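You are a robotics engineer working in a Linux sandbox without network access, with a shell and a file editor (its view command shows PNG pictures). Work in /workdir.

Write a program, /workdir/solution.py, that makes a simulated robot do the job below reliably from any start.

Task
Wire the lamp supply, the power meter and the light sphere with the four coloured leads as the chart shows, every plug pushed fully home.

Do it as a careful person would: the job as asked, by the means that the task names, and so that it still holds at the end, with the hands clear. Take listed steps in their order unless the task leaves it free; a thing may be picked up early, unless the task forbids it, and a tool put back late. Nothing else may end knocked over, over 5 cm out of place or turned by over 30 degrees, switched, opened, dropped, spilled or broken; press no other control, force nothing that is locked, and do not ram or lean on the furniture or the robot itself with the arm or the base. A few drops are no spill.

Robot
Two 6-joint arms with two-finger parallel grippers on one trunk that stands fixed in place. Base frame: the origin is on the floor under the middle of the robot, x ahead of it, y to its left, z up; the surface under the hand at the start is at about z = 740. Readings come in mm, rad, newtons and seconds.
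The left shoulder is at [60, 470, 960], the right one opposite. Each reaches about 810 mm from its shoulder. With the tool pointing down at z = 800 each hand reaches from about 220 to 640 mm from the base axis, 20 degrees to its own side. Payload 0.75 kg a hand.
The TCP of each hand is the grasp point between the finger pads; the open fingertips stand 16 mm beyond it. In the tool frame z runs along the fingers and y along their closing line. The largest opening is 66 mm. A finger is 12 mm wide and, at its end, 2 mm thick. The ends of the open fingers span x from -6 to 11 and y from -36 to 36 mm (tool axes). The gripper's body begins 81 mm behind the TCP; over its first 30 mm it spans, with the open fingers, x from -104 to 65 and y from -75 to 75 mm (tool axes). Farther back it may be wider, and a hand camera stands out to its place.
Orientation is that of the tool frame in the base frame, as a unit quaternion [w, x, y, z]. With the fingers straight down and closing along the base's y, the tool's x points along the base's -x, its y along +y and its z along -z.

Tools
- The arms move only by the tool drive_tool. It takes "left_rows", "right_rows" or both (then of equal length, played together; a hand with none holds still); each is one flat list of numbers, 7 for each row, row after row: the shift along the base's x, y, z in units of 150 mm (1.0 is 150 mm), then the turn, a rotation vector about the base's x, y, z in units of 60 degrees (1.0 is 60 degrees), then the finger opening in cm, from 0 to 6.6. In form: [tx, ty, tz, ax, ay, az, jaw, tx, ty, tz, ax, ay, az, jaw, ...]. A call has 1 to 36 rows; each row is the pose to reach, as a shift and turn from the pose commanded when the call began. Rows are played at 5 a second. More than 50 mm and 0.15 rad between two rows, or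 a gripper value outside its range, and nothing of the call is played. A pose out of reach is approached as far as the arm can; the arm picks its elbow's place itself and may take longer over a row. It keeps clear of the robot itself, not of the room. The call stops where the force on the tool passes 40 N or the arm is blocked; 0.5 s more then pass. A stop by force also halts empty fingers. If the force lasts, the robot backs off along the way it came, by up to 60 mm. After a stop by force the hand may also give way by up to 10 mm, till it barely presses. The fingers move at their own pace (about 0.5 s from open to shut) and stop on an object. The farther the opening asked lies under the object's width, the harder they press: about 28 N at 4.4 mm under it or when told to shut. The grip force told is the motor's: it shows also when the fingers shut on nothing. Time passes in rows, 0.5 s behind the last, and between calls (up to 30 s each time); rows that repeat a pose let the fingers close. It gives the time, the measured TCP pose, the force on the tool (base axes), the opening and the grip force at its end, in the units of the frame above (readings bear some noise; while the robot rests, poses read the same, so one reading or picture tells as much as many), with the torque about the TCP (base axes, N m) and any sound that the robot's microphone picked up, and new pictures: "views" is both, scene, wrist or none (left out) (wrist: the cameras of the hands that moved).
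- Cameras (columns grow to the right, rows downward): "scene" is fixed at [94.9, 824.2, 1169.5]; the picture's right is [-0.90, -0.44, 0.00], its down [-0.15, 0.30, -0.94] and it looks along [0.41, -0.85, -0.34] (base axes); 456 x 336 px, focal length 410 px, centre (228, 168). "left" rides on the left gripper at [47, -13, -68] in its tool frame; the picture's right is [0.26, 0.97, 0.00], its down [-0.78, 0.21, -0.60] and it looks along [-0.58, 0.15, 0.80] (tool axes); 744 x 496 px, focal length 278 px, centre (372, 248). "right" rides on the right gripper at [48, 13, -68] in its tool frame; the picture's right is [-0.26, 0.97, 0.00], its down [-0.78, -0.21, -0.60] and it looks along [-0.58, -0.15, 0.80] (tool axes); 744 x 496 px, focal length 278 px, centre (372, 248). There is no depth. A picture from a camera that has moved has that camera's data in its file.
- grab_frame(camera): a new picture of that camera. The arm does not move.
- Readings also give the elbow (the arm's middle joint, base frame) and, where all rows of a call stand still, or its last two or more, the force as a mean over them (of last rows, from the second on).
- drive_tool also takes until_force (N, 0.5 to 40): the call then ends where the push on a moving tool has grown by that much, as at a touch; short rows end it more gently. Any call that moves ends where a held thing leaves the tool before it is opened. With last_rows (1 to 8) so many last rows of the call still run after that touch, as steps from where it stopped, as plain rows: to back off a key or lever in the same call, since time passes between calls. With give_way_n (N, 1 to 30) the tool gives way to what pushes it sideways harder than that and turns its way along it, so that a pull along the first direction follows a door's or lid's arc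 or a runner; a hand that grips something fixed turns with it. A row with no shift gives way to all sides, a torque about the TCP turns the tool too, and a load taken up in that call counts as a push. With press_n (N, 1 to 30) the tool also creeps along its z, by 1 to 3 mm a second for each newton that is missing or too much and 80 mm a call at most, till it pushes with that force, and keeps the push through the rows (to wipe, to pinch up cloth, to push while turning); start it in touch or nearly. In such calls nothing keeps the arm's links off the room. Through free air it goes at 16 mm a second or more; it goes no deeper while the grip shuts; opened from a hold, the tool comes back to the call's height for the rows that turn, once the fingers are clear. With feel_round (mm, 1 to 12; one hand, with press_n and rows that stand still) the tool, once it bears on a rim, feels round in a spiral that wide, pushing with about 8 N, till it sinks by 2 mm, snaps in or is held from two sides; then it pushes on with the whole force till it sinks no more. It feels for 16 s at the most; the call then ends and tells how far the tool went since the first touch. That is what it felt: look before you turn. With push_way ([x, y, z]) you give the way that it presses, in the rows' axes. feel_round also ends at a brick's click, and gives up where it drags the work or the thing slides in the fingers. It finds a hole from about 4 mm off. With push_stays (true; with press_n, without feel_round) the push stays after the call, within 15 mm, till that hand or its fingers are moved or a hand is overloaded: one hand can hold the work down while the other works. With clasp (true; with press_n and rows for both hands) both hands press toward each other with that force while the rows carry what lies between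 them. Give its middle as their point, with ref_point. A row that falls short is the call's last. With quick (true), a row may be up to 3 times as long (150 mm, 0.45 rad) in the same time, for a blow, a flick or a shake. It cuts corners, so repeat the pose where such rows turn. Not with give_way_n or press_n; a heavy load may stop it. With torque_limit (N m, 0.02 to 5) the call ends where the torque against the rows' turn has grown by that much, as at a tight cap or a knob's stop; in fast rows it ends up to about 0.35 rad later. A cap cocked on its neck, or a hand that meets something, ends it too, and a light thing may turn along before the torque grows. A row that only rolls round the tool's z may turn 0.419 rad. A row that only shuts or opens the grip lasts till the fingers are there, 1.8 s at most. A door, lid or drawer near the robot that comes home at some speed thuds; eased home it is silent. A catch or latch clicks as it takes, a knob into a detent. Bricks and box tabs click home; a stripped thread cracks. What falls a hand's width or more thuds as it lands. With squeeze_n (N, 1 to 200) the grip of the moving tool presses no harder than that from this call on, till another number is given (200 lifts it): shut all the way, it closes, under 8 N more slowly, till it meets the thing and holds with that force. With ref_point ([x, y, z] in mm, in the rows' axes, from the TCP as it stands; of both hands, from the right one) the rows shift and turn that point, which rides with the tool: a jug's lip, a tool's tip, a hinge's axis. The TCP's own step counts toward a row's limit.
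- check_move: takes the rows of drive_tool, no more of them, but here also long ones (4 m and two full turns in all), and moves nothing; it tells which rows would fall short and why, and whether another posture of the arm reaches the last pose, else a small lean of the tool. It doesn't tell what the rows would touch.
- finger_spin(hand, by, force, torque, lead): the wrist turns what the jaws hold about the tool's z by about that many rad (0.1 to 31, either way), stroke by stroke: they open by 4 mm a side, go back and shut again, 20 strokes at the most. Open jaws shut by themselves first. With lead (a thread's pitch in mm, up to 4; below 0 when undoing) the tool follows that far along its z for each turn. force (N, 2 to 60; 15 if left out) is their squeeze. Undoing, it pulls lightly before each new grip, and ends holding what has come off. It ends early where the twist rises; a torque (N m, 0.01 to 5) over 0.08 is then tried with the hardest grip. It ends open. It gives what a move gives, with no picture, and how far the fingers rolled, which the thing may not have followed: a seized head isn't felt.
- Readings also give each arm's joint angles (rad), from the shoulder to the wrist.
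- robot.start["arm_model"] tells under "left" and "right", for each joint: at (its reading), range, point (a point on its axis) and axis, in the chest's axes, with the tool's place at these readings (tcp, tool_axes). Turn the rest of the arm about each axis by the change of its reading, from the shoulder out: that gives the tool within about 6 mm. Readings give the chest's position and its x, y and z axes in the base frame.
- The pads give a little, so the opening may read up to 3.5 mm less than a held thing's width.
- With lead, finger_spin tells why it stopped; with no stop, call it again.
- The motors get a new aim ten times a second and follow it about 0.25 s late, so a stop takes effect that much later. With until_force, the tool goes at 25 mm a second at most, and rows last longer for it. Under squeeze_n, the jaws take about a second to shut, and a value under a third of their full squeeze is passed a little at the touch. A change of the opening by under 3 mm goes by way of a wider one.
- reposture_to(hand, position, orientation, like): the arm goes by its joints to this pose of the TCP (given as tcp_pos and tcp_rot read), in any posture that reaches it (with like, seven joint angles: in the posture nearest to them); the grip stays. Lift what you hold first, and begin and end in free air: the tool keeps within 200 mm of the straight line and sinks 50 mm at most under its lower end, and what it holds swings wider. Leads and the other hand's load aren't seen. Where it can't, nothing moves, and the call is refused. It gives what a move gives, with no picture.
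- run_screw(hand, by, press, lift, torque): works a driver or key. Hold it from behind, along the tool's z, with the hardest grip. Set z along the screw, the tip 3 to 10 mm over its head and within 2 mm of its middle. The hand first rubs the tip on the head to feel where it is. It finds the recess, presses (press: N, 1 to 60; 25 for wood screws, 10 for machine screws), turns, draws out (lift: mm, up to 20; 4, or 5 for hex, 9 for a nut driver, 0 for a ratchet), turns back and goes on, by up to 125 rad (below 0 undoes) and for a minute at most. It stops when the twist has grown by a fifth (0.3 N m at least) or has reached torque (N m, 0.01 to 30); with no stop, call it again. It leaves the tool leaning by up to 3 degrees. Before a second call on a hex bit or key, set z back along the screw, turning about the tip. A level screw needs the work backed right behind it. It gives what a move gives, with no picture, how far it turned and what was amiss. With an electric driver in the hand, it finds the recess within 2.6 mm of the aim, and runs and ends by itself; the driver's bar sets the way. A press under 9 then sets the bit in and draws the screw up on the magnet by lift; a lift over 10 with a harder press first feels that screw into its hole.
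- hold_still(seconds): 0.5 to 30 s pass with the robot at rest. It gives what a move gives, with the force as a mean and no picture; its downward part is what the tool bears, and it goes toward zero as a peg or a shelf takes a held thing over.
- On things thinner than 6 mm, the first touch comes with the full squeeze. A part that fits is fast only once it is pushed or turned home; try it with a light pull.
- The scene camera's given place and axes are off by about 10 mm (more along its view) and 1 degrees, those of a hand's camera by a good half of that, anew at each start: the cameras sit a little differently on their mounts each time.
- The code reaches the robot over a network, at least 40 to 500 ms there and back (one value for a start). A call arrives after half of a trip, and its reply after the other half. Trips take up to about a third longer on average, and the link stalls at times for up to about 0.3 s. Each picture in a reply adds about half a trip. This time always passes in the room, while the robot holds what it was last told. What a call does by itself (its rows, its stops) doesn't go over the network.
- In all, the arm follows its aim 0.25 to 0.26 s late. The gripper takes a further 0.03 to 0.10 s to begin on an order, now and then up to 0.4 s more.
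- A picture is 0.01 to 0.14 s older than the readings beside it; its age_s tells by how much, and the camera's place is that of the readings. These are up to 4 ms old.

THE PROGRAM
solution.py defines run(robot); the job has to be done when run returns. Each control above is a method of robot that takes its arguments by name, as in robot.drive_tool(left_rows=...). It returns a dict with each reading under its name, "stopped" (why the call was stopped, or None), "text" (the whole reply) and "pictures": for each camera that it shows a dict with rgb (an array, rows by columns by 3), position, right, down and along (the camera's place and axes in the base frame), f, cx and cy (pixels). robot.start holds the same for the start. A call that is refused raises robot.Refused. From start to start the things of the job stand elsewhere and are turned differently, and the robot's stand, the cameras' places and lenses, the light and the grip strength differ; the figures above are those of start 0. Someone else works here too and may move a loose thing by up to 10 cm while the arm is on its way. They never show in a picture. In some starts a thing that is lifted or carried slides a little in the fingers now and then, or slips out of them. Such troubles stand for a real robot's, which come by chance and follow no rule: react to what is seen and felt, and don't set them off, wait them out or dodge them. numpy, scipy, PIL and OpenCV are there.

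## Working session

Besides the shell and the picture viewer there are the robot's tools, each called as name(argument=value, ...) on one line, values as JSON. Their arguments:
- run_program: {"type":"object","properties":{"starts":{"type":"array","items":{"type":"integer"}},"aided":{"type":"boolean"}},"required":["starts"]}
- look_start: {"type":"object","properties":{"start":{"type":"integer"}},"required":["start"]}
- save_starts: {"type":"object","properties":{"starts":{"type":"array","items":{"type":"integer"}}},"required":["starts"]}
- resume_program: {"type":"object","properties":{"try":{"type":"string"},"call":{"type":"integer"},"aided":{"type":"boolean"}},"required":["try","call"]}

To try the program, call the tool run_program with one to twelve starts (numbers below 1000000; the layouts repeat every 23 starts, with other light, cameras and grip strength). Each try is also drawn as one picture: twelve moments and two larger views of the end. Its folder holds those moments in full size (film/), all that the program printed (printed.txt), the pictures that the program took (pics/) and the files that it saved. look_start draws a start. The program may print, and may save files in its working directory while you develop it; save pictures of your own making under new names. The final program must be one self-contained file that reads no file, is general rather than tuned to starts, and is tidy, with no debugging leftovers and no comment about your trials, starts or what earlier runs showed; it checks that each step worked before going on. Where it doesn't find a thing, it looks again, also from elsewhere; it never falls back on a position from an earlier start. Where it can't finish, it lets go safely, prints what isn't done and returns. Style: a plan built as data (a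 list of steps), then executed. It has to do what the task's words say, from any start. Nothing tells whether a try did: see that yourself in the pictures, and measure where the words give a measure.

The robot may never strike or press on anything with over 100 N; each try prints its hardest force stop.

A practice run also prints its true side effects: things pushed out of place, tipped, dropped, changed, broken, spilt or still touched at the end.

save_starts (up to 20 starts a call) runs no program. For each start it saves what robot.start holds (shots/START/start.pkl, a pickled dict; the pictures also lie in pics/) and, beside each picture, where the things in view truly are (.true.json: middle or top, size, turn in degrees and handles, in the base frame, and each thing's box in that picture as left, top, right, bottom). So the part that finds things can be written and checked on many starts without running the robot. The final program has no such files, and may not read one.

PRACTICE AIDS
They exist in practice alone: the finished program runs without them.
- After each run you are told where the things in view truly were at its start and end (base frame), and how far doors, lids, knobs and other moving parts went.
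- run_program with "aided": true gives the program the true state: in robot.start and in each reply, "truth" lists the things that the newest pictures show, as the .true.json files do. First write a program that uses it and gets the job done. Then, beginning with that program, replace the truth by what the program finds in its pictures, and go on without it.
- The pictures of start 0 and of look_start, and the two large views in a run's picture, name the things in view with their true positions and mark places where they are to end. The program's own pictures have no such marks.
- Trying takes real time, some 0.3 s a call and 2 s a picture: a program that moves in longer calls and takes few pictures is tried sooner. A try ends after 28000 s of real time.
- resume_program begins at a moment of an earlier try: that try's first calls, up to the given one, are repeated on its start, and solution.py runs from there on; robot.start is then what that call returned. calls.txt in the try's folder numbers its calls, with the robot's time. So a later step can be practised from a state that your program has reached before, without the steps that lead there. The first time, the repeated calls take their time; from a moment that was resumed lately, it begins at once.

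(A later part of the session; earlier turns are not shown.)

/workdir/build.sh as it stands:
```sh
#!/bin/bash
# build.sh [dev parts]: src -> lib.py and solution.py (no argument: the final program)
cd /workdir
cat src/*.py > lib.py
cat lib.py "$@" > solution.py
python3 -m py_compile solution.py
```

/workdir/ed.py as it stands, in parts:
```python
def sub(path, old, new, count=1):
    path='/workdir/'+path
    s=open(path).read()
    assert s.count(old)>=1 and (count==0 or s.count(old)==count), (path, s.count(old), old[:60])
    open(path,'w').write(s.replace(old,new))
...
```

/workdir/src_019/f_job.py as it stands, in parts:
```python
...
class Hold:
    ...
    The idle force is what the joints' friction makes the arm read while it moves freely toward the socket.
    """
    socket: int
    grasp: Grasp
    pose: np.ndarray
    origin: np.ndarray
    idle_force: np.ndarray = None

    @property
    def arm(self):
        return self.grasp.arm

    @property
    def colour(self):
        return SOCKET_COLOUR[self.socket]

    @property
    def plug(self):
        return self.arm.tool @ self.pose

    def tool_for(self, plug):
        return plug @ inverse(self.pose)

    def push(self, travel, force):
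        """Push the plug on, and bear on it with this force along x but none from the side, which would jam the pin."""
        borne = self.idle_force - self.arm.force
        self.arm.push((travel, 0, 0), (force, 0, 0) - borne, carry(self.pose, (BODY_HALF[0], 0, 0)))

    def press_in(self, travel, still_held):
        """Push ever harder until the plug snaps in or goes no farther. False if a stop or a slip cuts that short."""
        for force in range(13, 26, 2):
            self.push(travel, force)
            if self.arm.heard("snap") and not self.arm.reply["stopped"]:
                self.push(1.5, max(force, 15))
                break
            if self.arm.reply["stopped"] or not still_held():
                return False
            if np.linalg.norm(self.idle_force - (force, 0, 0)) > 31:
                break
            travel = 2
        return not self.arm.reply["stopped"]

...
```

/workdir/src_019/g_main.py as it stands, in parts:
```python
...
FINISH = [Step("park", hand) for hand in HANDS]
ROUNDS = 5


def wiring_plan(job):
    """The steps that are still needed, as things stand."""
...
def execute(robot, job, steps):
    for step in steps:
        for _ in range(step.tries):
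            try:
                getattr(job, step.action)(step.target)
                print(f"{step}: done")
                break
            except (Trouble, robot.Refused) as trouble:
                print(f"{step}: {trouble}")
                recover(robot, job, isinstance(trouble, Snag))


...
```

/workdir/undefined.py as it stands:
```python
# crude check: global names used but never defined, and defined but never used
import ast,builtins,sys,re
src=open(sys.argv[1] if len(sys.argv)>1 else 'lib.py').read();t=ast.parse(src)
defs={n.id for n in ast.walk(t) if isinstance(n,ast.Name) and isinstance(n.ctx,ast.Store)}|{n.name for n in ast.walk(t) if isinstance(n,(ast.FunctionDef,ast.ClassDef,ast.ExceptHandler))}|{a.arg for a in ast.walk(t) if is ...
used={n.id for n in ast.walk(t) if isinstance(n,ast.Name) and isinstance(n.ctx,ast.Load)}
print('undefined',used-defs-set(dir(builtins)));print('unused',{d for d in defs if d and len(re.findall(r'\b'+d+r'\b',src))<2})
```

View /workdir/tmp/m.png

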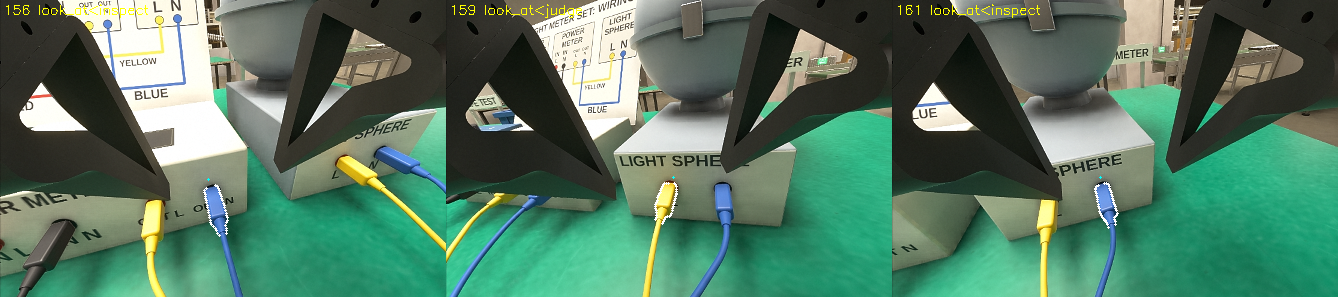

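```bash
cd /workdir && python3 - <<'E'
from ed import *
sub('src/f_job.py','''    def tool_for(self, plug):
''','''    @property
    def borne(self):
        return self.idle_force - self.arm.force

    def tool_for(self, plug):
''')
sub('src/f_job.py','''        borne = self.idle_force - self.arm.force
        self.arm.push((travel, 0, 0), (force, 0, 0) - borne, carry''','''        self.arm.push((travel, 0, 0), (force, 0, 0) - self.borne, carry''')
sub('src/f_job.py','''            if np.linalg.norm(self.idle_force - (force, 0, 0)) > 31:''','''            if self.borne[0] > 21.5 or np.linalg.norm(self.idle_force - (force, 0, 0)) > 31:''')
E
./lg.sh 019_start195 100 125 150; echo; ./lg.sh 019_start198 42 56 150 | head -50;  ./lg.sh 019_start198 95 100 150
```

```text
 held 100 m0.90 slip [-0.6 0.1 0.2 0.4 0.5] pads [-3.7 -0.1 0] up -0.7 tip [-3.6 -223.7 46.9]
 hole [-223.6 46.1] TIP [-3.3 0 0.8]
 held 101 m0.90 slip [-0.5 0. 0.2 0.1 0.2] pads [-3.5 -0.1 -0.1] up -0.5 tip [3.2 -223.2 46.3]
 hole [-223.5 46.1] TIP [3.5 0.2 0.1]
 push [4. 0. 0.] (2, 0, 0) went [2.7 -0.1 -0.6] F [-8.6 -2.2 3.6]
 held 102 m0.90 slip [-0.5 0.1 0.3 0.1 0.5] pads [-3.2 -0.2 -0.3] up -1.1 tip [5.6 -223.1 46.3]
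 !call 266 {'heard': 'snap'}
 push [12.1 0. 0.] [9.9 0. 1.5] went [10.4 0.6 -0.9] F [-22.9 -4.8 5.5]
 push [1.5 0. 0.] [-2.4 -2.6 3.4] went [0.2 0. -0.1] F [-27.7 -3.5 7.3]
 depth 6 103 16.7
 TAKE 7 blue (-55,-142,7.4 y5 u2 r-2) right tilt 29 roll -10 yaw 0.0 cost 2.2 call 271
 see 104 hover blue(-57,-144,6.4 y8 u1 r4)
 down err [4. 1.3 2.1] tips 14.2 F [-3.2 -1.4 3.2]
 track 105 (-57,-144,6.4 y8 u2 r4)
 down err [3.7 2.1 3.5] tips 0.8 F [-7.2 -5.6 10.6]
 track 106 (-56,-144,6.1 y8 u2 r5)
 GRIP 11.8 33.2
 ENTER 7 right [1.6 -16.] call 279
 held 107 m1.00 slip [-0.4 0. 2.3 0 -1.] pads [-1.9 0 0.8] up 1.9 tip [-41.2 -143.3 48.1]
 held 108 m0.95 slip [-0.4 0.3 0. -0.9 -2.] pads [-1.5 -0.3 0.8] up 2.5 tip [-15.3 -265.5 47.1]
 hole [-273.8 45.7] TIP [-15.3 8.3 1.4]
connect sphere N: the blue plug sits badly in the fingers
 LAY (-105,-275,6.5 y0 u-0 r0) call 283
 see 109 look_ blue(-92,-283,6.8 y-9 u1 r27)
 TAKE 7 blue (-92,-283,6.8 y-9 u1 r27) right tilt 29 roll -10 yaw 0.0 cost 2.2 call 289
 see 110 hover blue(-92,-283,7.9 y-8 u2 r25)
 down err [4.1 2.8 2.9] tips 15.6 F [-3.5 -0.3 3.]
 track 111 (-92,-283,8.8 y-8 u2 r29)
 down err [2.5 4. 3.3] tips 0.8 F [-10.7 -1.2 13.7]
 track 112 (-92,-284,8.5 y-8 u2 r25)
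 GRIP 16.0 33.0
 ENTER 7 right [1.3 -16.] call 297
connect sphere N: the blue plug is not properly in the fingers
 LAY (-105,-275,6.5 y0 u-0 r0) call 298
 see 114 look_ blue(-91,-281,6.9 y-7 u-1 r28)
 TAKE 7 blue (-91,-281,6.9 y-7 u-1 r28) right tilt 29 roll -10 yaw 0.0 cost 2.2 call 304
 see 115 hover blue(-91,-282,8.1 y-6 u2 r25)
 down err [1.9 1.7 1.3] tips 14.0 F [-4.8 -0.9 4.2]
 track 116 (-92,-281,9.0 y-7 u1 r29)
 down err [2.7 3.6 1.8] tips 1.2 F [-4. -0.4 6.]
 track 117 (-91,-282,8.8 y-7 u2 r29)
 GRIP 16.0 33.3
 ENTER 7 right [1.5 -16.] call 312
connect sphere N: the blue plug is not properly in the fingers
 LAY (-105,-275,6.5 y0 u-0 r0) call 313
 DRAW_OUT 7
 see 119 look_ blue(-96,-281,7.1 y-9 u1 r20)
 down err [2.8 -0.7 -2.4] tips 9.0 F [1.3 0.8 3.]
 down err [1.7 1.3 -2.2] tips 1.6 F [-1.1 -0.5 1.8]
 down err [1.8 -0.8 -3.1] tips 0.6 F [-1.5 0. 2.7]
 down err [1.3 0.7 -2.7] tips 1.8 F [-1.1 -0.7 4.2]
 push [0 0 -1] (0, 0, -2) went [0.5 0.2 -1.] F [0.2 0.2 6.1]
 push [0 0 -1] (0, 0, -2) went [0. 0. -0.1] F [-3. -2.1 10.1]
 grip 1.8 tips [-134.3 -228.1 0.4] [-2.2 -2.1 11.9]
 DRAWN (-167,-221,6.5 y-37 u-0 r0)
 see 121 look_ blue(-154,-206,6.8 y24 u-0 r21)
 TAKE 7 blue (-154,-206,6.8 y24 u-0 r21) right tilt 29 roll -10 yaw 0.0 cost 3.5 call 336
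 see 122 hover blue(-155,-206,7.4 y24 u1 r22)
 down err [5.5 4.8 1.1] tips 13.6 F [-0.9 -1.2 3.5]
 track 123 (-155,-206,7.8 y24 u1 r23)
 down err [4.3 4.7 1.5] tips 0.2 F [-10.1 -6.4 18.2]
 track 124 (-155,-207,7.8 y24 u1 r21)
 GRIP 12.0 33.0
 ENTER 7 right [1.2 -16.] call 344
 held 125 m1.00 slip [0.4 0.1 0.2 0 1.4] pads [-3.2 0 -0.6] up -0.9 tip [-137.6 -197. 48.]

 depth 3 43 17.2
 see 44 look_ black(-48,297,7.2 y54 u-0 r6)
connect supply N: the black plug lies where no hand can take it
 DRAW_OUT 1
 down err [0.7 0.1 2.4] tips 13.8 F [1.7 -2.1 2.9]
 down err [2.8 -4.2 3.6] tips 2.5 F [-3.4 2.7 4.]
 down err [2.8 -1.6 3.8] tips 1.4 F [-1.7 1.3 4.8]
 down err [2.2 -4.7 4.2] tips 1.8 F [-2.4 2.5 2.6]
 push [0 0 -1] (0, 0, -2) went [0.7 -0.5 -0.7] F [-2.4 0.2 7.8]
 push [0 0 -1] (0, 0, -2) went [0.1 -0.1 -0.1] F [-4.2 2.8 15.1]
 grip 2.7 tips [-94.3 238.1 1.2] [-7.2 5. 19.4]
 DRAWN (-91,214,6.5 y67 u-0 r0)
 see 46 look_ black(-86,232,6.5 y56 u-0 r4) blue(-36,-20,6.5 y1 u0 r-0)
 TAKE 1 black (-86,232,6.5 y56 u-0 r4) left tilt 23 roll 0 yaw 0.0 cost 0.4 call 129
 see 47 hover black(-83,237,6.9 y58 u1 r3)
 down err [-2.6 4.5 -2.] tips 11.4 F [-2. 0.3 1.5]
 track 48 (-83,237,7.0 y59 u1 r5)
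 down err [-0.1 -0.8 -0.8] tips 2.7 F [-3.3 4. 3.4]
 track 49 False
 down err [0.1 1.6 -0.5] tips 1.4 F [-7.1 5.4 6.9]
 track 50 (-84,238,8.0 y58 u-1 r6)
 GRIP 11.9 33.0
 ENTER 1 left [0.6 0.] call 139
 held 51 m0.94 slip [-0.5 0.1 -0.4 0 -2.5] pads [-1.1 -0.1 -0.6] up 1.6 tip [-75.9 250.6 46.7]
 over 51 36
connect supply N: another lead rides on the black plug
 LAY (-84,238,7.1 y58 u-0 r0) call 140
 DRAW_OUT 1
 see 52 look_ blue(-36,-20,6.4 y2 u1 r3)
 see 53 look_ blue(-37,-19,6.8 y1 u1 r2)(11,-143,6.4 y20 u-0 r-3)
 see 54 look_ 
 see 55 look_ black(-84,240,6.4 y53 u-1 r3) yellow(-29,-258,6.6 y31 u0 r2) blue(-36,-19,6.3 y0 u-1 r1)
 down err [1.1 3.5 -4.5] tips 6.9 F [0.5 -1.7 2.5]
 down err [-1.7 1.6 -5.1] tips 0.9 F [-0.2 -0.8 4.2]
 down err [0.8 3.7 -3.7] tips 2.7 F [0.1 0.1 3.3]
 down err [-0.7 1. -3.7] tips 1.5 F [1. -1.3 2.]
 push [0 0 -1] (0, 0, -2) went [0. 0. 0.] F [-0.3 0.4 8.]
 push [0 0 -1] (0, 0, -2) went [0.1 0 0.] F [-1.2 1.3 12.1]
 grip 2.7 tips [-172.8 114.7 0.8] [-1.7 1.1 13.9]
 DRAWN (-113,170,6.5 y75 u-0 r0)
 depth 6 97 16.6
connect sphere N: the blue plug lies where no hand can take it
 DRAW_OUT 7
 down err [0.3 -3.3 -1.7] tips 9.8 F [0. 1.5 3.2]
 down err [0.1 -1.1 -0.5] tips 2.7 F [-1.8 -1.9 3.5]
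 down err [-1. -3. -0.5] tips 1.5 F [-2.7 -2.2 8.2]
 down err [2. -0.4 1.] tips 3.0 F [-0.1 -1.2 4.]
 push [0 0 -1] (0, 0, -2) went [-0.2 0 -1.3] F [0.5 0. 6.1]
 push [0 0 -1] (0, 0, -2) went [0.1 0 0.] F [-3.9 -4.6 12.2]
 grip 0.0 tips [-55.5 -159.2 1.1] [-5.3 -6.2 13.7]
connect sphere N: the fingers did not close on the blue cable
 DRAW_OUT 7
 see 99 look_ blue(12,-142,6.5 y34 u-0 r1)
 down err [-0.8 -3.8 -0.3] tips 9.8 F [0.5 0.1 3.8]
 down err [2.2 1.4 2.4] tips 2.7 F [-3. -2.2 4.]
 down err [0.9 -2.8 3.4] tips 1.1 F [-9.6 -8. 13.]
 down err [2.1 2.1 2.9] tips 1.2 F [-6.7 -5.4 7.2]
 push [0 0 -1] (0, 0, -2) went [0.2 0.2 -0.1] F [-4.3 -2.9 8.9]
 push [0 0 -1] (0, 0, -2) went [0 0.1 -0.1] F [-5.2 -4.3 14.1]
 grip 2.7 tips [-51.7 -185. 1.8] [-3.8 -2.9 12.4]
 DRAWN (-49,-141,6.5 y-15 u-0 r0)
```

```bash
cd /workdir && grep -n "borne" src/f_job.py && python3 - <<'E'
from ed import *
sub('src/g_main.py','''ROUNDS = 5
''','''ROUNDS = 5
# A fit that breaks down on a poor picture is a failed try like any other.
FAILURES = (Trouble, ValueError, cv2.error)
''')
sub('src/g_main.py','except (Trouble, robot.Refused) as trouble:','except (*FAILURES, robot.Refused) as trouble:',2)
E
./build.sh; python3 undefined.py; awk 'length>120{print FILENAME": "FNR}' solution.py; cp -r src src_020; wc -l solution.py; grep -n -i -E "open\(|pickle|truth|debug|trial|earlier|todo|dev" solution.py; grep -n "#" solution.py | grep -v -- "----"; grep -n "print(" solution.py
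```

```text
55:    def borne(self):
63:        self.arm.push((travel, 0, 0), (force, 0, 0) - self.borne, carry(self.pose, (BODY_HALF[0], 0, 0)))
74:            if self.borne[0] > 21.5 or np.linalg.norm(self.idle_force - (force, 0, 0)) > 31:
undefined set()
unused {'__str__'}
1923 solution.py
330:    trials, flattened = project(error, points - shifts[:, None]), np.clip(image, 50, 110)
331:    contrast = sum(sample(flattened, trials + k * normals) - sample(flattened, trials - k * normals) for k in (3, 8))
674:    TRIALS = np.array([frame(axes=turned(yaw)) @ frame((x, y, 0)) for yaw in range(0, 360, 10)
725:        inside, outside = (np.einsum("nij,kj->nki", self.TRIALS[:, :3], [(x, y, 0, 1) for x, y in points])
731:            backward = self.TRIALS[:, :3, 0] @ self.TRIALS[scores.argmax(), :3, 0] < 0
734:                    pose = self.locate(shifted(self.TRIALS[best], spot))
18:# The root of the fingers has to stay beyond this x or above this z of the base frame.
21:# The instruments: sockets from left to right, with their distance from the middle of the meter.
27:# Their three cases, the supply's knob and the mounting lugs, each as two opposite corners of a box.
33:# The chart: each lead and its two sockets, the left one first.
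39:# A plug's frame sits in the middle of its body, with x toward the pin.
669:    # How a plug may rest: the height of its middle, and its pitch.
682:        # A black plug merges with its shadow, which makes it look larger, as if it were raised.
1280:# Places to look from, for the left hand (mirrored for the right): x, y, z, yaw, tilt.
1284:# Places to look at a plug in its socket from: distance, tilt, yaw.
1287:# How deep a pin has to be seen in its socket: as it is put in, and once it has been pressed a second time.
1290:# The stretch of a plug's axis that no other lead may cover, by how often the plug has been drawn out.
1878:# A fit that breaks down on a poor picture is a failed try like any other.
1897:                print(f"{step}: done")
1900:                print(f"{step}: {trouble}")
1909:            print(f"letting go: {trouble}")
1921:        print(f"Not done: the {SOCKET_COLOUR[socket]} plug is not home in {SOCKETS[socket]}.")
1923:        print("All eight plugs are home.")
```

```bash
cd /workdir && sed -i 's/\bTRIALS\b/PLACES/g; s/\btrials\b/guesses/g' src/*.py && ./build.sh && python3 undefined.py; awk 'length>120{print FILENAME": "FNR}' solution.py; cp src/*.py src_020/; md5sum solution.py
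```

```text
undefined set()
unused {'__str__'}
7e5b8c846d880bb7bdf5288b65390678  solution.py
```

run_program(starts=[203,205,206,207,208,209,210,211,212,213,214,216])

```text
start 203: the program ran to its end; ended at 471 s after 318 calls; force stops 0; side effects: none; picture: runs/020_start203/film.png
truly, at the start (base frame, mm): red lead middle [394.0, -91.0, 743.0]; red plug middle [476.0, -3.0, 746.0], turned -76.0 degrees; red plug middle [508.0, -129.0, 746.0], turned -76.0 degrees; black lead middle [390.0, 205.0, 743.0]; black plug middle [477.0, 289.0, 746.0], turned -79.0 degrees; black plug middle [502.0, 161.0, 746.0], turned -79.0 degrees; yellow lead middle [321.0, -275.0, 742.0]; yellow plug middle [440.0, -268.0, 746.0], turned -120.0 degrees; yellow plug middle [375.0, -381.0, 746.0], turned -120.0 degrees; blue lead middle [315.0, -22.0, 743.0]; blue plug middle [420.0, 35.0, 746.0], turned -94.0 degrees; blue plug middle [411.0, -95.0, 747.0], turned -94.0 degrees
truly, at the end (base frame, mm): red lead middle [450.0, 125.0, 765.0]; red plug middle [543.0, 215.0, 785.0], turned -90.0 degrees; red plug middle [542.0, 35.0, 785.0], turned -90.0 degrees; black lead middle [450.0, 75.0, 766.0]; black plug middle [542.0, 165.0, 785.0], turned -90.0 degrees; black plug middle [542.0, -15.0, 785.0], turned -91.0 degrees; yellow lead middle [450.0, -180.0, 770.0]; yellow plug middle [542.0, -85.0, 785.0], turned -90.0 degrees; yellow plug middle [542.0, -275.0, 785.0], turned -91.0 degrees; blue lead middle [451.0, -229.0, 768.0]; blue plug middle [542.0, -135.0, 785.0], turned -90.0 degrees; blue plug middle [542.0, -325.0, 785.0], turned -90.0 degrees
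calibrate left: done
calibrate right: done
find red: done
find black: done
find yellow: done
find blue: done
compare red and black: done
compare red and yellow: done
compare red and blue: done
compare black and yellow: done
compare black and blue: done
compare yellow and blue: done
find red: done
find black: done
find yellow: done
find blue: done
connect sphere N: done
connect meter OUT N: done
connect supply L: done
connect meter IN N: done
connect supply N: done
connect meter IN L: done
connect meter OUT L: another lead lies over the yellow plug
connect meter OUT L: done
connect sphere L: done
inspect supply L: done
inspect supply N: done
inspect meter IN L: done
inspect meter IN N: done
inspect meter OUT L: done
inspect meter OUT N: done
inspect sphere L: done
inspect sphere N: done
park left: done
park right: done
All eight plugs are home.

start 205: the program ran to its end; ended at 565 s after 344 calls; force stops 0; side effects: none; picture: runs/020_start205/film.png
truly, at the start (base frame, mm): red lead middle [345.0, 16.0, 743.0]; red plug middle [450.0, 73.0, 746.0], turned -94.0 degrees; red plug middle [440.0, -56.0, 746.0], turned -94.0 degrees; black lead middle [308.0, 213.0, 743.0]; black plug middle [413.0, 271.0, 746.0], turned -94.0 degrees; black plug middle [404.0, 141.0, 746.0], turned -94.0 degrees; yellow lead middle [233.0, -163.0, 740.0]; yellow plug middle [340.0, -109.0, 746.0], turned -96.0 degrees; yellow plug middle [326.0, -239.0, 746.0], turned -96.0 degrees; blue lead middle [265.0, 42.0, 742.0]; blue plug middle [368.0, 103.0, 746.0], turned -92.0 degrees; blue plug middle [364.0, -27.0, 747.0], turned -93.0 degrees
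truly, at the end (base frame, mm): red lead middle [399.0, 174.0, 767.0]; red plug middle [493.0, 265.0, 785.0], turned -90.0 degrees; red plug middle [493.0, 85.0, 785.0], turned -90.0 degrees; black lead middle [403.0, 120.0, 768.0]; black plug middle [492.0, 215.0, 785.0], turned -90.0 degrees; black plug middle [492.0, 35.0, 785.0], turned -90.0 degrees; yellow lead middle [400.0, -130.0, 770.0]; yellow plug middle [492.0, -35.0, 785.0], turned -90.0 degrees; yellow plug middle [492.0, -225.0, 785.0], turned -91.0 degrees; blue lead middle [401.0, -180.0, 768.0]; blue plug middle [492.0, -85.0, 785.0], turned -90.0 degrees; blue plug middle [492.0, -275.0, 785.0], turned -90.0 degrees
calibrate left: done
calibrate right: done
find red: done
find black: done
find yellow: done
find blue: done
compare red and black: done
compare red and yellow: done
compare red and blue: done
compare black and yellow: done
compare black and blue: done
compare yellow and blue: done
find red: done
find black: done
find yellow: done
find blue: done
connect supply N: done
connect supply L: done
connect sphere N: the blue plug is not where it was
connect sphere N: done
connect meter OUT N: done
connect meter IN N: another lead lies over the black plug
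connect meter IN N: done
connect meter IN L: another lead rides on the red plug
connect meter IN L: done
connect meter OUT L: done
connect sphere L: done
inspect supply L: done
inspect supply N: done
inspect meter IN L: done
inspect meter IN N: done
inspect meter OUT L: done
inspect meter OUT N: done
inspect sphere L: done
inspect sphere N: done
park left: done
park right: done
All eight plugs are home.

start 206: the program ran to its end; ended at 496 s after 284 calls; force stops 0; side effects: none; picture: runs/020_start206/film.png
truly, at the start (base frame, mm): red lead middle [258.0, 30.0, 744.0]; red plug middle [373.0, 61.0, 746.0], turned -108.0 degrees; red plug middle [334.0, -63.0, 747.0], turned -109.0 degrees; black lead middle [247.0, 243.0, 743.0]; black plug middle [323.0, 335.0, 746.0], turned -72.0 degrees; black plug middle [363.0, 211.0, 746.0], turned -72.0 degrees; yellow lead middle [248.0, -230.0, 743.0]; yellow plug middle [364.0, -203.0, 746.0], turned -109.0 degrees; yellow plug middle [321.0, -325.0, 746.0], turned -109.0 degrees; blue lead middle [307.0, -78.0, 743.0]; blue plug middle [396.0, 3.0, 746.0], turned -81.0 degrees; blue plug middle [417.0, -125.0, 746.0], turned -81.0 degrees
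truly, at the end (base frame, mm): red lead middle [356.0, 155.0, 770.0]; red plug middle [442.0, 85.0, 785.0], turned -90.0 degrees; black lead middle [350.0, 134.0, 768.0]; black plug middle [442.0, 215.0, 785.0], turned -89.0 degrees; black plug middle [442.0, 35.0, 785.0], turned -90.0 degrees; yellow lead middle [350.0, -132.0, 771.0]; yellow plug middle [442.0, -36.0, 785.0], turned -87.0 degrees; yellow plug middle [442.0, -225.0, 785.0], turned -90.0 degrees; blue lead middle [403.0, -135.0, 783.0]; blue plug middle [442.0, -85.0, 785.0], turned -90.0 degrees; blue plug middle [442.0, -274.0, 785.0], turned -93.0 degrees
calibrate left: done
calibrate right: done
find red: done
find black: done
find yellow: done
find blue: done
compare red and black: done
compare red and yellow: done
compare red and blue: done
compare black and yellow: done
compare black and blue: done
compare yellow and blue: done
find red: done
find black: done
find yellow: done
find blue: done
connect sphere N: done
connect supply L: done
connect meter IN L: done
connect meter OUT N: the blue plug is not where it was
connect meter OUT N: done
connect meter OUT L: done
connect sphere L: done
connect meter IN N: done
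connect supply N: done
inspect supply L: done
inspect supply N: done
inspect meter IN L: done
inspect meter IN N: done
inspect meter OUT L: done
inspect meter OUT N: done
inspect sphere L: done
inspect sphere N: done
park left: done
park right: done
All eight plugs are home.

start 207: the program ran to its end; ended at 640 s after 364 calls; force stops 0; side effects: none; picture: runs/020_start207/film.png
truly, at the start (base frame, mm): red lead middle [308.0, 88.0, 743.0]; red plug middle [412.0, 149.0, 746.0], turned -92.0 degrees; red plug middle [406.0, 19.0, 746.0], turned -92.0 degrees; black lead middle [406.0, 343.0, 743.0]; black plug middle [524.0, 363.0, 746.0], turned -113.0 degrees; black plug middle [473.0, 244.0, 746.0], turned -113.0 degrees; yellow lead middle [264.0, -194.0, 743.0]; yellow plug middle [356.0, -115.0, 747.0], turned -81.0 degrees; yellow plug middle [371.0, -246.0, 746.0], turned -82.0 degrees; blue lead middle [342.0, -139.0, 743.0]; blue plug middle [427.0, -54.0, 746.0], turned -78.0 degrees; blue plug middle [454.0, -181.0, 746.0], turned -78.0 degrees
truly, at the end (base frame, mm): red lead middle [404.0, 179.0, 768.0]; red plug middle [492.0, 265.0, 785.0], turned -89.0 degrees; red plug middle [492.0, 85.0, 785.0], turned -90.0 degrees; black lead middle [399.0, 125.0, 769.0]; black plug middle [492.0, 215.0, 785.0], turned -89.0 degrees; black plug middle [492.0, 35.0, 785.0], turned -90.0 degrees; yellow lead middle [402.0, -130.0, 767.0]; yellow plug middle [492.0, -35.0, 785.0], turned -90.0 degrees; yellow plug middle [492.0, -225.0, 785.0], turned -90.0 degrees; blue lead middle [407.0, -185.0, 772.0]; blue plug middle [492.0, -85.0, 785.0], turned -90.0 degrees; blue plug middle [492.0, -275.0, 785.0],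 turned -90.0 degrees
calibrate left: done
calibrate right: done
find red: done
find black: done
find yellow: done
find blue: done
compare red and black: done
compare red and yellow: done
compare red and blue: done
compare black and yellow: done
compare black and blue: done
compare yellow and blue: done
find red: done
find black: done
find yellow: done
find blue: done
connect sphere L: done
connect meter OUT L: done
connect meter OUT N: another lead lies over the blue plug
connect meter OUT N: done
connect sphere N: another lead lies over the blue plug
connect sphere N: done
connect meter IN L: done
connect meter IN N: done
connect supply N: done
connect supply L: another lead lies over the red plug
connect supply L: done
inspect supply L: done
inspect supply N: done
inspect meter IN L: done
inspect meter IN N: done
inspect meter OUT L: done
inspect meter OUT N: done
inspect sphere L: done
inspect sphere N: done
park left: done
park right: done
All eight plugs are home.

start 208: the program ran to its end; ended at 613 s after 348 calls; force stops 0; side effects: none; picture: runs/020_start208/film.png
truly, at the start (base frame, mm): red lead middle [402.0, 67.0, 744.0]; red plug middle [510.0, 121.0, 746.0], turned -96.0 degrees; red plug middle [495.0, -9.0, 746.0], turned -96.0 degrees; black lead middle [325.0, 349.0, 743.0]; black plug middle [444.0, 363.0, 746.0], turned -116.0 degrees; black plug middle [387.0, 247.0, 746.0], turned -116.0 degrees; yellow lead middle [353.0, -91.0, 744.0]; yellow plug middle [470.0, -66.0, 746.0], turned -110.0 degrees; yellow plug middle [424.0, -187.0, 746.0], turned -111.0 degrees; blue lead middle [402.0, -40.0, 743.0]; blue plug middle [504.0, 24.0, 746.0], turned -91.0 degrees; blue plug middle [502.0, -106.0,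 746.0], turned -91.0 degrees
truly, at the end (base frame, mm): red lead middle [449.0, 223.0, 766.0]; red plug middle [542.0, 315.0, 785.0], turned -90.0 degrees; red plug middle [543.0, 135.0, 785.0], turned -90.0 degrees; black lead middle [450.0, 175.0, 766.0]; black plug middle [542.0, 265.0, 785.0], turned -90.0 degrees; black plug middle [543.0, 85.0, 785.0], turned -90.0 degrees; yellow lead middle [454.0, -91.0, 764.0]; yellow plug middle [542.0, 15.0, 785.0], turned -90.0 degrees; yellow plug middle [542.0, -175.0, 785.0], turned -90.0 degrees; blue lead middle [454.0, -120.0, 766.0]; blue plug middle [542.0, -35.0, 785.0], turned -90.0 degrees; blue plug middle [542.0, -225.0, 785.0], turned -90.0 degrees
calibrate left: done
calibrate right: done
find red: done
find black: done
find yellow: done
find blue: done
compare red and black: done
compare red and yellow: done
compare red and blue: done
compare black and yellow: done
compare black and blue: done
compare yellow and blue: done
find red: done
find black: done
find yellow: done
find blue: done
connect supply L: done
connect meter IN N: done
connect meter IN L: done
connect supply N: done
connect meter OUT L: done
connect sphere L: done
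connect meter OUT N: done
connect sphere N: done
inspect supply L: done
inspect supply N: done
inspect meter IN L: done
inspect meter IN N: done
inspect meter OUT L: done
inspect meter OUT N: done
inspect sphere L: done
inspect sphere N: done
find red: done
find black: done
find yellow: done
find blue: done
connect meter OUT L: done
inspect supply L: done
inspect supply N: done
inspect meter IN L: done
inspect meter IN N: done
inspect meter OUT L: done
inspect meter OUT N: done
inspect sphere L: done
inspect sphere N: done
park left: done
park right: done
All eight plugs are home.

start 209: the program ran to its end; ended at 667 s after 368 calls; force stops 0; side effects: none; picture: runs/020_start209/film.png
truly, at the start (base frame, mm): red lead middle [275.0, 66.0, 744.0]; red plug middle [394.0, 74.0, 746.0], turned -119.0 degrees; red plug middle [332.0, -40.0, 746.0], turned -119.0 degrees; black lead middle [322.0, 220.0, 743.0]; black plug middle [403.0, 308.0, 746.0], turned -75.0 degrees; black plug middle [436.0, 182.0, 746.0], turned -75.0 degrees; yellow lead middle [293.0, -286.0, 743.0]; yellow plug middle [359.0, -186.0, 746.0], turned -66.0 degrees; yellow plug middle [411.0, -306.0, 746.0], turned -66.0 degrees; blue lead middle [252.0, -30.0, 743.0]; blue plug middle [356.0, 29.0, 746.0], turned -93.0 degrees; blue plug middle [348.0, -101.0, 746.0], turned -93.0 degrees; wiring chart middle [776.0, 111.0, 903.0], turned -108.0 degrees
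truly, at the end (base frame, mm): red lead middle [350.0, 217.0, 768.0]; red plug middle [443.0, 315.0, 785.0], turned -90.0 degrees; red plug middle [443.0, 135.0, 785.0], turned -90.0 degrees; black lead middle [351.0, 186.0, 767.0]; black plug middle [442.0, 265.0, 785.0], turned -90.0 degrees; black plug middle [442.0, 85.0, 785.0], turned -90.0 degrees; yellow lead middle [351.0, -80.0, 770.0]; yellow plug middle [442.0, 15.0, 785.0], turned -90.0 degrees; yellow plug middle [442.0, -175.0, 785.0], turned -90.0 degrees; blue lead middle [378.0, -142.0, 763.0]; blue plug middle [442.0, -35.0, 785.0], turned -90.0 degrees; blue plug middle [442.0, -225.0, 785.0], turned -77.0 degrees
calibrate left: done
calibrate right: done
find red: done
find black: done
find yellow: done
find blue: done
compare red and black: done
compare red and yellow: done
compare red and blue: done
compare black and yellow: done
compare black and blue: done
compare yellow and blue: done
find red: done
find black: done
find yellow: done
find blue: done
connect supply N: done
connect supply L: done
connect meter IN L: another lead lies over the red plug
connect meter IN L: done
connect meter IN N: done
connect meter OUT N: done
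connect meter OUT L: done
connect sphere L: done
connect sphere N: another lead lies over the blue plug
connect sphere N: done
inspect supply L: done
inspect supply N: done
inspect meter IN L: done
inspect meter IN N: done
inspect meter OUT L: done
inspect meter OUT N: done
inspect sphere L: done
inspect sphere N: done
park left: done
park right: done
All eight plugs are home.

start 210: the program ran to its end; ended at 530 s after 307 calls; force stops 0; side effects: none; picture: runs/020_start210/film.png
truly, at the start (base frame, mm): red lead middle [309.0, 56.0, 744.0]; red plug middle [413.0, 117.0, 746.0], turned -93.0 degrees; red plug middle [407.0, -13.0, 747.0], turned -92.0 degrees; black lead middle [342.0, 267.0, 743.0]; black plug middle [408.0, 368.0, 746.0], turned -66.0 degrees; black plug middle [461.0, 249.0, 746.0], turned -66.0 degrees; yellow lead middle [351.0, -269.0, 743.0]; yellow plug middle [458.0, -215.0, 746.0], turned -96.0 degrees; yellow plug middle [445.0, -345.0, 746.0], turned -96.0 degrees; blue lead middle [373.0, -37.0, 743.0]; blue plug middle [459.0, 45.0, 746.0], turned -79.0 degrees; blue plug middle [484.0, -82.0, 746.0], turned -79.0 degrees
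truly, at the end (base frame, mm): red lead middle [401.0, 220.0, 766.0]; red plug middle [493.0, 315.0, 785.0], turned -90.0 degrees; red plug middle [493.0, 135.0, 785.0], turned -90.0 degrees; black lead middle [401.0, 185.0, 768.0]; black plug middle [492.0, 265.0, 785.0], turned -90.0 degrees; black plug middle [492.0, 85.0, 785.0], turned -90.0 degrees; yellow lead middle [402.0, -88.0, 769.0]; yellow plug middle [492.0, 15.0, 785.0], turned -90.0 degrees; yellow plug middle [492.0, -175.0, 785.0], turned -90.0 degrees; blue lead middle [403.0, -118.0, 767.0]; blue plug middle [492.0, -35.0, 785.0], turned -90.0 degrees; blue plug middle [492.0, -225.0, 785.0], turned -91.0 degrees
calibrate left: done
calibrate right: done
find red: done
find black: done
find yellow: done
find blue: done
compare red and black: done
compare red and yellow: done
compare red and blue: done
compare black and yellow: done
compare black and blue: done
compare yellow and blue: done
find red: done
find black: done
find yellow: done
find blue: done
connect supply L: done
connect meter IN L: done
connect meter OUT N: done
connect meter OUT L: done
connect sphere L: done
connect sphere N: done
connect meter IN N: done
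connect supply N: done
inspect supply L: done
inspect supply N: done
inspect meter IN L: done
inspect meter IN N: done
inspect meter OUT L: done
inspect meter OUT N: done
inspect sphere L: done
inspect sphere N: done
park left: done
park right: done
All eight plugs are home.

start 211: the program ran to its end; ended at 634 s after 372 calls; force stops 0; side effects: none; picture: runs/020_start211/film.png
truly, at the start (base frame, mm): red lead middle [329.0, 63.0, 744.0]; red plug middle [433.0, 123.0, 746.0], turned -93.0 degrees; red plug middle [427.0, -7.0, 746.0], turned -92.0 degrees; black lead middle [345.0, 138.0, 743.0]; black plug middle [459.0, 176.0, 746.0], turned -105.0 degrees; black plug middle [426.0, 50.0, 746.0], turned -104.0 degrees; yellow lead middle [317.0, -338.0, 743.0]; yellow plug middle [401.0, -253.0, 746.0], turned -77.0 degrees; yellow plug middle [430.0, -379.0, 746.0], turned -77.0 degrees; blue lead middle [354.0, -125.0, 743.0]; blue plug middle [461.0, -72.0, 746.0], turned -96.0 degrees; blue plug middle [447.0, -201.0, 746.0], turned -96.0 degrees
truly, at the end (base frame, mm): red lead middle [398.0, 125.0, 770.0]; red plug middle [493.0, 215.0, 785.0], turned -90.0 degrees; red plug middle [492.0, 35.0, 785.0], turned -90.0 degrees; black lead middle [400.0, 73.0, 769.0]; black plug middle [492.0, 165.0, 785.0], turned -90.0 degrees; black plug middle [492.0, -15.0, 785.0], turned -90.0 degrees; yellow lead middle [402.0, -188.0, 769.0]; yellow plug middle [492.0, -85.0, 785.0], turned -89.0 degrees; yellow plug middle [492.0, -275.0, 785.0], turned -90.0 degrees; blue lead middle [404.0, -218.0, 767.0]; blue plug middle [492.0, -135.0, 785.0], turned -90.0 degrees; blue plug middle [492.0, -325.0, 785.0],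 turned -90.0 degrees
calibrate left: done
calibrate right: done
find red: done
find black: done
find yellow: done
find blue: done
compare red and black: done
compare red and yellow: done
compare red and blue: done
compare black and yellow: done
compare black and blue: done
compare yellow and blue: done
find red: done
find black: done
find yellow: done
find blue: done
connect meter IN L: done
connect supply L: done
connect supply N: the black plug sits badly in the fingers
connect supply N: done
connect meter IN N: another lead lies over the black plug
connect meter IN N: the black plug sits badly in the fingers
connect meter IN N: done
connect meter OUT N: done
connect meter OUT L: done
connect sphere L: done
connect sphere N: the blue plug sits badly in the fingers
connect sphere N: done
inspect supply L: done
inspect supply N: done
inspect meter IN L: done
inspect meter IN N: done
inspect meter OUT L: done
inspect meter OUT N: done
inspect sphere L: done
inspect sphere N: done
park left: done
park right: done
All eight plugs are home.

start 212: the program ran to its end; ended at 495 s after 345 calls; force stops 0; side effects: none; picture: runs/020_start212/film.png
truly, at the start (base frame, mm): red lead middle [306.0, 118.0, 743.0]; red plug middle [418.0, 161.0, 746.0], turned -102.0 degrees; red plug middle [391.0, 34.0, 746.0], turned -102.0 degrees; black lead middle [305.0, 316.0, 743.0]; black plug middle [423.0, 338.0, 746.0], turned -112.0 degrees; black plug middle [374.0, 218.0, 746.0], turned -112.0 degrees; yellow lead middle [290.0, -231.0, 744.0]; yellow plug middle [409.0, -230.0, 746.0], turned -123.0 degrees; yellow plug middle [339.0, -340.0, 746.0], turned -123.0 degrees; blue lead middle [282.0, -149.0, 744.0]; blue plug middle [342.0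, -45.0, 746.0], turned -62.0 degrees; blue plug middle [403.0, -159.0, 747.0], turned -65.0 degrees; wiring chart middle [774.0, 54.0, 903.0], turned -108.0 degrees
truly, at the end (base frame, mm): red lead middle [349.0, 175.0, 767.0]; red plug middle [442.0, 265.0, 785.0], turned -90.0 degrees; red plug middle [442.0, 85.0, 785.0], turned -90.0 degrees; black lead middle [349.0, 125.0, 769.0]; black plug middle [442.0, 215.0, 785.0], turned -90.0 degrees; black plug middle [442.0, 35.0, 785.0], turned -90.0 degrees; yellow lead middle [350.0, -130.0, 770.0]; yellow plug middle [442.0, -35.0, 785.0], turned -90.0 degrees; yellow plug middle [442.0, -225.0, 785.0], turned -90.0 degrees; blue lead middle [351.0, -180.0, 769.0]; blue plug middle [442.0, -85.0, 785.0], turned -90.0 degrees; blue plug middle [442.0, -275.0, 785.0], turned -90.0 degrees
calibrate left: done
calibrate right: done
find red: done
find black: done
find yellow: done
find blue: done
compare red and black: done
compare red and yellow: done
compare red and blue: done
compare black and yellow: done
compare black and blue: done
compare yellow and blue: done
find red: done
find black: done
find yellow: done
find blue: done
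connect meter IN L: done
connect supply L: done
connect meter IN N: done
connect supply N: the black plug lies where no hand can take it
connect supply N: done
connect meter OUT N: done
connect sphere N: done
connect meter OUT L: done
connect sphere L: done
inspect supply L: done
inspect supply N: done
inspect meter IN L: done
inspect meter IN N: done
inspect meter OUT L: done
inspect meter OUT N: done
inspect sphere L: done
inspect sphere N: done
find red: done
find black: done
find yellow: done
find blue: done
connect sphere L: done
inspect supply L: done
inspect supply N: done
inspect meter IN L: done
inspect meter IN N: done
inspect meter OUT L: done
inspect meter OUT N: done
inspect sphere L: done
inspect sphere N: done
park left: done
park right: done
All eight plugs are home.

start 213: the program ran to its end; ended at 701 s after 393 calls; force stops 0; side effects: none; picture: runs/020_start213/film.png
truly, at the start (base frame, mm): red lead middle [281.0, -146.0, 744.0]; red plug middle [375.0, -72.0, 746.0], turned -84.0 degrees; red plug middle [389.0, -201.0, 746.0], turned -85.0 degrees; black lead middle [277.0, 89.0, 743.0]; black plug middle [387.0, 137.0, 746.0], turned -99.0 degrees; black plug middle [366.0, 9.0, 746.0], turned -99.0 degrees; yellow lead middle [296.0, -389.0, 743.0]; yellow plug middle [404.0, -337.0, 746.0], turned -97.0 degrees; yellow plug middle [388.0, -466.0, 746.0], turned -97.0 degrees; blue lead middle [310.0, -219.0, 743.0]; blue plug middle [388.0, -129.0, 746.0], turned -74.0 degrees; blue plug middle [425.0, -254.0, 746.0], turned -74.0 degrees
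truly, at the end (base frame, mm): red lead middle [399.0, 74.0, 768.0]; red plug middle [492.0, 165.0, 785.0], turned -90.0 degrees; red plug middle [492.0, -15.0, 785.0], turned -90.0 degrees; black lead middle [403.0, 30.0, 767.0]; black plug middle [492.0, 115.0, 785.0], turned -90.0 degrees; black plug middle [492.0, -65.0, 785.0], turned -90.0 degrees; yellow lead middle [400.0, -231.0, 771.0]; yellow plug middle [492.0, -135.0, 785.0], turned -90.0 degrees; yellow plug middle [492.0, -325.0, 785.0], turned -90.0 degrees; blue lead middle [402.0, -283.0, 770.0]; blue plug middle [492.0, -185.0, 785.0], turned -90.0 degrees; blue plug middle [492.0, -375.0, 785.0], turned -90.0 degrees
calibrate left: done
calibrate right: done
find red: done
find black: done
find yellow: done
find blue: done
compare red and black: done
compare red and yellow: done
compare red and blue: done
compare black and yellow: done
compare black and blue: done
compare yellow and blue: done
find red: done
find black: done
find yellow: done
find blue: done
connect supply N: done
connect supply L: done
connect meter IN L: done
connect meter IN N: another lead rides on the black plug
connect meter IN N: done
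connect meter OUT N: done
connect meter OUT L: done
connect sphere L: done
connect sphere N: another lead lies over the blue plug
connect sphere N: done
inspect supply L: done
inspect supply N: done
inspect meter IN L: done
inspect meter IN N: done
inspect meter OUT L: done
inspect meter OUT N: done
inspect sphere L: done
inspect sphere N: done
find red: done
find black: done
find yellow: done
find blue: done
connect sphere L: done
inspect supply L: done
inspect supply N: done
inspect meter IN L: done
inspect meter IN N: done
inspect meter OUT L: done
inspect meter OUT N: done
inspect sphere L: done
inspect sphere N: done
park left: done
park right: done
All eight plugs are home.

start 214: the program ran to its end; ended at 586 s after 345 calls; force stops 0; side effects: none; picture: runs/020_start214/film.png
truly, at the start (base frame, mm): red lead middle [383.0, 135.0, 745.0]; red plug middle [479.0, 194.0, 746.0], turned -92.0 degrees; red plug middle [475.0, 64.0, 746.0], turned -92.0 degrees; black lead middle [240.0, 221.0, 741.0]; black plug middle [342.0, 284.0, 746.0], turned -91.0 degrees; black plug middle [339.0, 154.0, 746.0], turned -91.0 degrees; yellow lead middle [345.0, -284.0, 743.0]; yellow plug middle [431.0, -200.0, 746.0], turned -78.0 degrees; yellow plug middle [457.0, -328.0, 746.0], turned -78.0 degrees; blue lead middle [325.0, 48.0, 743.0]; blue plug middle [425.0, 114.0, 746.0], turned -89.0 degrees; blue plug middle [427.0, -16.0, 746.0], turned -89.0 degrees
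truly, at the end (base frame, mm): red lead middle [405.0, 227.0, 771.0]; red plug middle [493.0, 315.0, 785.0], turned -90.0 degrees; red plug middle [492.0, 135.0, 785.0], turned -90.0 degrees; black lead middle [398.0, 175.0, 772.0]; black plug middle [492.0, 265.0, 785.0], turned -90.0 degrees; black plug middle [492.0, 85.0, 785.0], turned -90.0 degrees; yellow lead middle [401.0, -80.0, 769.0]; yellow plug middle [492.0, 15.0, 785.0], turned -89.0 degrees; yellow plug middle [492.0, -175.0, 785.0], turned -90.0 degrees; blue lead middle [400.0, -130.0, 770.0]; blue plug middle [492.0, -35.0, 785.0], turned -90.0 degrees; blue plug middle [492.0, -225.0, 785.0], turned -90.0 degrees
calibrate left: done
calibrate right: done
find red: done
find black: done
find yellow: done
find blue: done
compare red and black: done
compare red and yellow: done
compare red and blue: done
compare black and yellow: done
compare black and blue: done
compare yellow and blue: done
find red: done
find black: done
find yellow: done
find blue: done
connect supply L: done
connect supply N: done
connect meter IN L: done
connect meter OUT L: done
connect sphere L: done
connect sphere N: another lead lies over the blue plug
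connect sphere N: done
connect meter OUT N: done
connect meter IN N: done
inspect supply L: done
inspect supply N: done
inspect meter IN L: done
inspect meter IN N: done
inspect meter OUT L: done
inspect meter OUT N: done
inspect sphere L: done
inspect sphere N: done
park left: done
park right: done
All eight plugs are home.

start 216: the program ran to its end; ended at 578 s after 322 calls; force stops 0; side effects: none; picture: runs/020_start216/film.png
truly, at the start (base frame, mm): red lead middle [343.0, 184.0, 743.0]; red plug middle [463.0, 194.0, 746.0], turned -118.0 degrees; red plug middle [401.0, 79.0, 746.0], turned -119.0 degrees; black lead middle [341.0, 408.0, 743.0]; black plug middle [460.0, 419.0, 746.0], turned -118.0 degrees; black plug middle [400.0, 304.0, 746.0], turned -118.0 degrees; yellow lead middle [334.0, -277.0, 743.0]; yellow plug middle [372.0, -163.0, 746.0], turned -51.0 degrees; yellow plug middle [454.0, -264.0, 746.0], turned -51.0 degrees; blue lead middle [301.0, 55.0, 744.0]; blue plug middle [398.0, 129.0, 747.0], turned -84.0 degrees; blue plug middle [404.0, -3.0, 746.0], turned -86.0 degrees
truly, at the end (base frame, mm): red lead middle [401.0, 213.0, 767.0]; red plug middle [492.0, 315.0, 785.0], turned -90.0 degrees; red plug middle [492.0, 135.0, 785.0], turned -90.0 degrees; black lead middle [400.0, 183.0, 767.0]; black plug middle [492.0, 265.0, 785.0], turned -90.0 degrees; black plug middle [492.0, 85.0, 785.0], turned -90.0 degrees; yellow lead middle [401.0, -83.0, 769.0]; yellow plug middle [492.0, 15.0, 785.0], turned -90.0 degrees; yellow plug middle [492.0, -175.0, 785.0], turned -90.0 degrees; blue lead middle [402.0, -128.0, 765.0]; blue plug middle [492.0, -35.0, 785.0], turned -90.0 degrees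; blue plug middle [492.0, -225.0, 785.0], turned -90.0 degrees
calibrate left: done
calibrate right: done
find red: done
find black: done
find yellow: done
find blue: done
compare red and black: done
compare red and yellow: done
compare red and blue: done
compare black and yellow: done
compare black and blue: done
compare yellow and blue: done
find red: done
find black: done
find yellow: done
find blue: done
connect sphere N: done
connect meter OUT N: done
connect meter OUT L: another lead lies over the yellow plug
connect meter OUT L: done
connect sphere L: the yellow plug sits badly in the fingers
connect sphere L: done
connect meter IN L: done
connect meter IN N: done
connect supply N: done
connect supply L: done
inspect supply L: done
inspect supply N: done
inspect meter IN L: done
inspect meter IN N: done
inspect meter OUT L: done
inspect meter OUT N: done
inspect sphere L: done
inspect sphere N: done
park left: done
park right: done
All eight plugs are home.
```

```bash
cd /workdir; ls runs/020_start206/pics | tail -24 | tr '\n' ' '; python3 - <<'E'
import cv2,glob,numpy as np
rows=[]
for s,ids in ((206,(-10,-6,-1)),(209,(-5,-3,-1))):
    F=sorted(f for f in glob.glob(f'runs/020_start{s}/pics/*.png') if 'scene' not in f)
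    print(len(F),[F[i] for i in ids])
    rows.append(np.hstack([cv2.resize(cv2.imread(F[i])[::-1,::-1],None,fx=0.8,fy=0.8,interpolation=cv2.INTER_AREA) for i in ids]))
cv2.imwrite('tmp/m.png',np.vstack(rows))
E
```

```text
298_left.json 298_left.png 300_left.json 300_left.png 302_left.json 302_left.png 308_left.json 308_left.png 310_left.json 310_left.png 312_left.json 312_left.png 314_left.json 314_left.png 317_left.json 317_left.png 319_left.json 319_left.png 322_right.json 322_right.png 324_right.json 324_right.png 326_right.json 326_right.png 116 ['runs/020_start206/pics/302_left.png', 'runs/020_start206/pics/314_left.png', 'runs/020_start206/pics/326_right.png']
139 ['runs/020_start209/pics/405_left.png', 'runs/020_start209/pics/409_left.png', 'runs/020_start209/pics/414_right.png']
```

View /workdir/tmp/m.png

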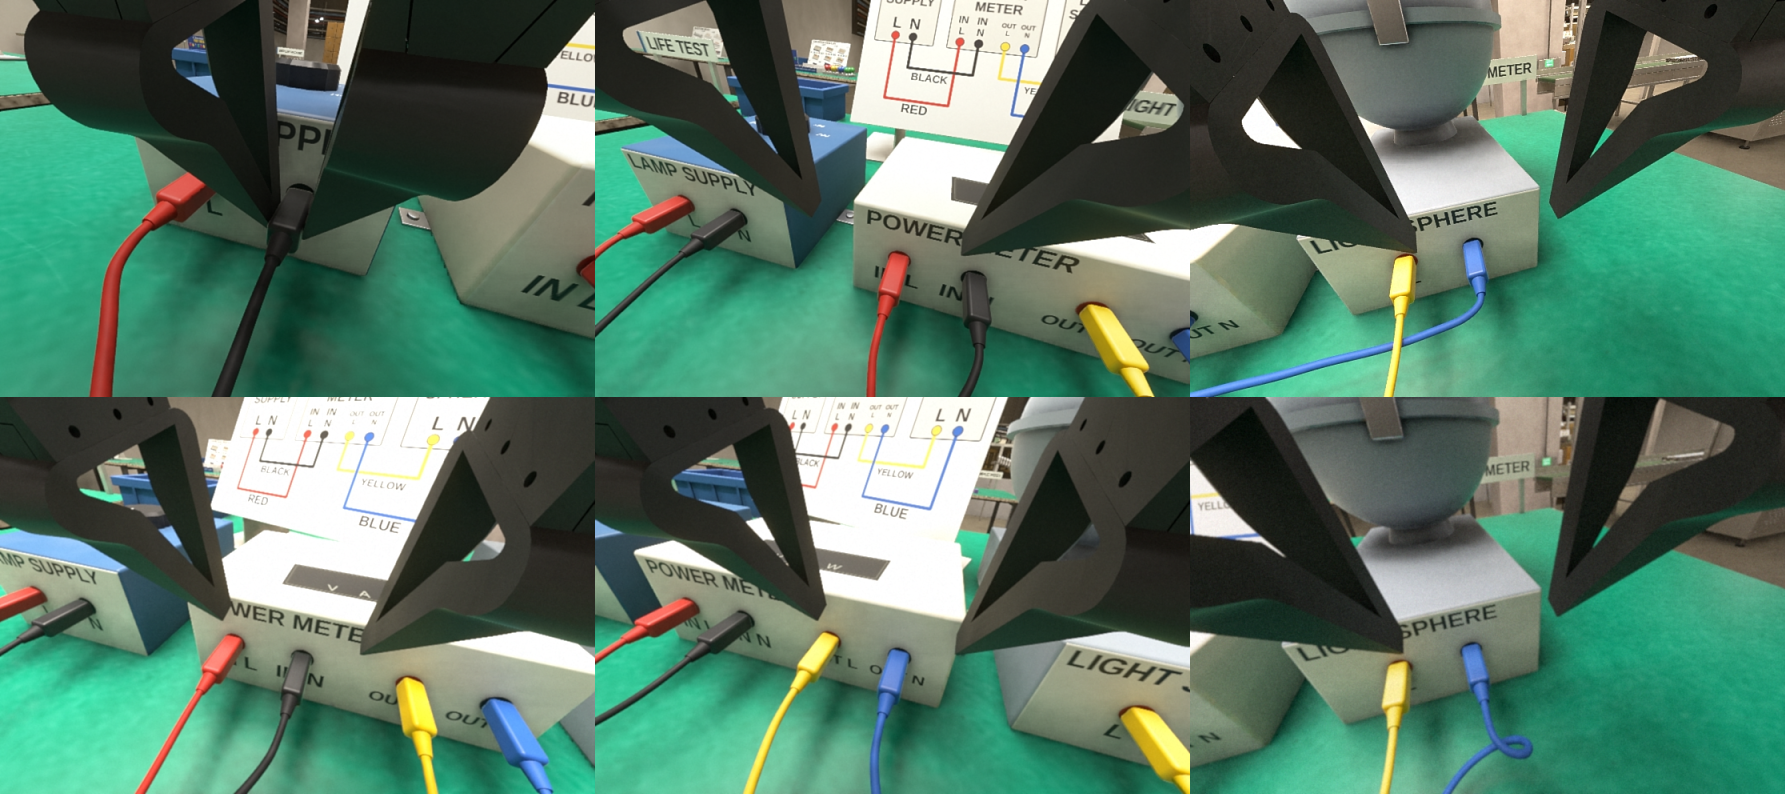

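```bash
cd /workdir && md5sum solution.py; python3 - <<'E'
import cv2,numpy as np
cv2.imwrite('tmp/m206.png',np.hstack([cv2.resize(cv2.imread(f'runs/020_start206/pics/{n}.png')[::-1,::-1],None,fx=0.7,fy=0.7,interpolation=cv2.INTER_AREA) for n in ('319_left','322_right')]))
E
```

```text
7e5b8c846d880bb7bdf5288b65390678  solution.py
```

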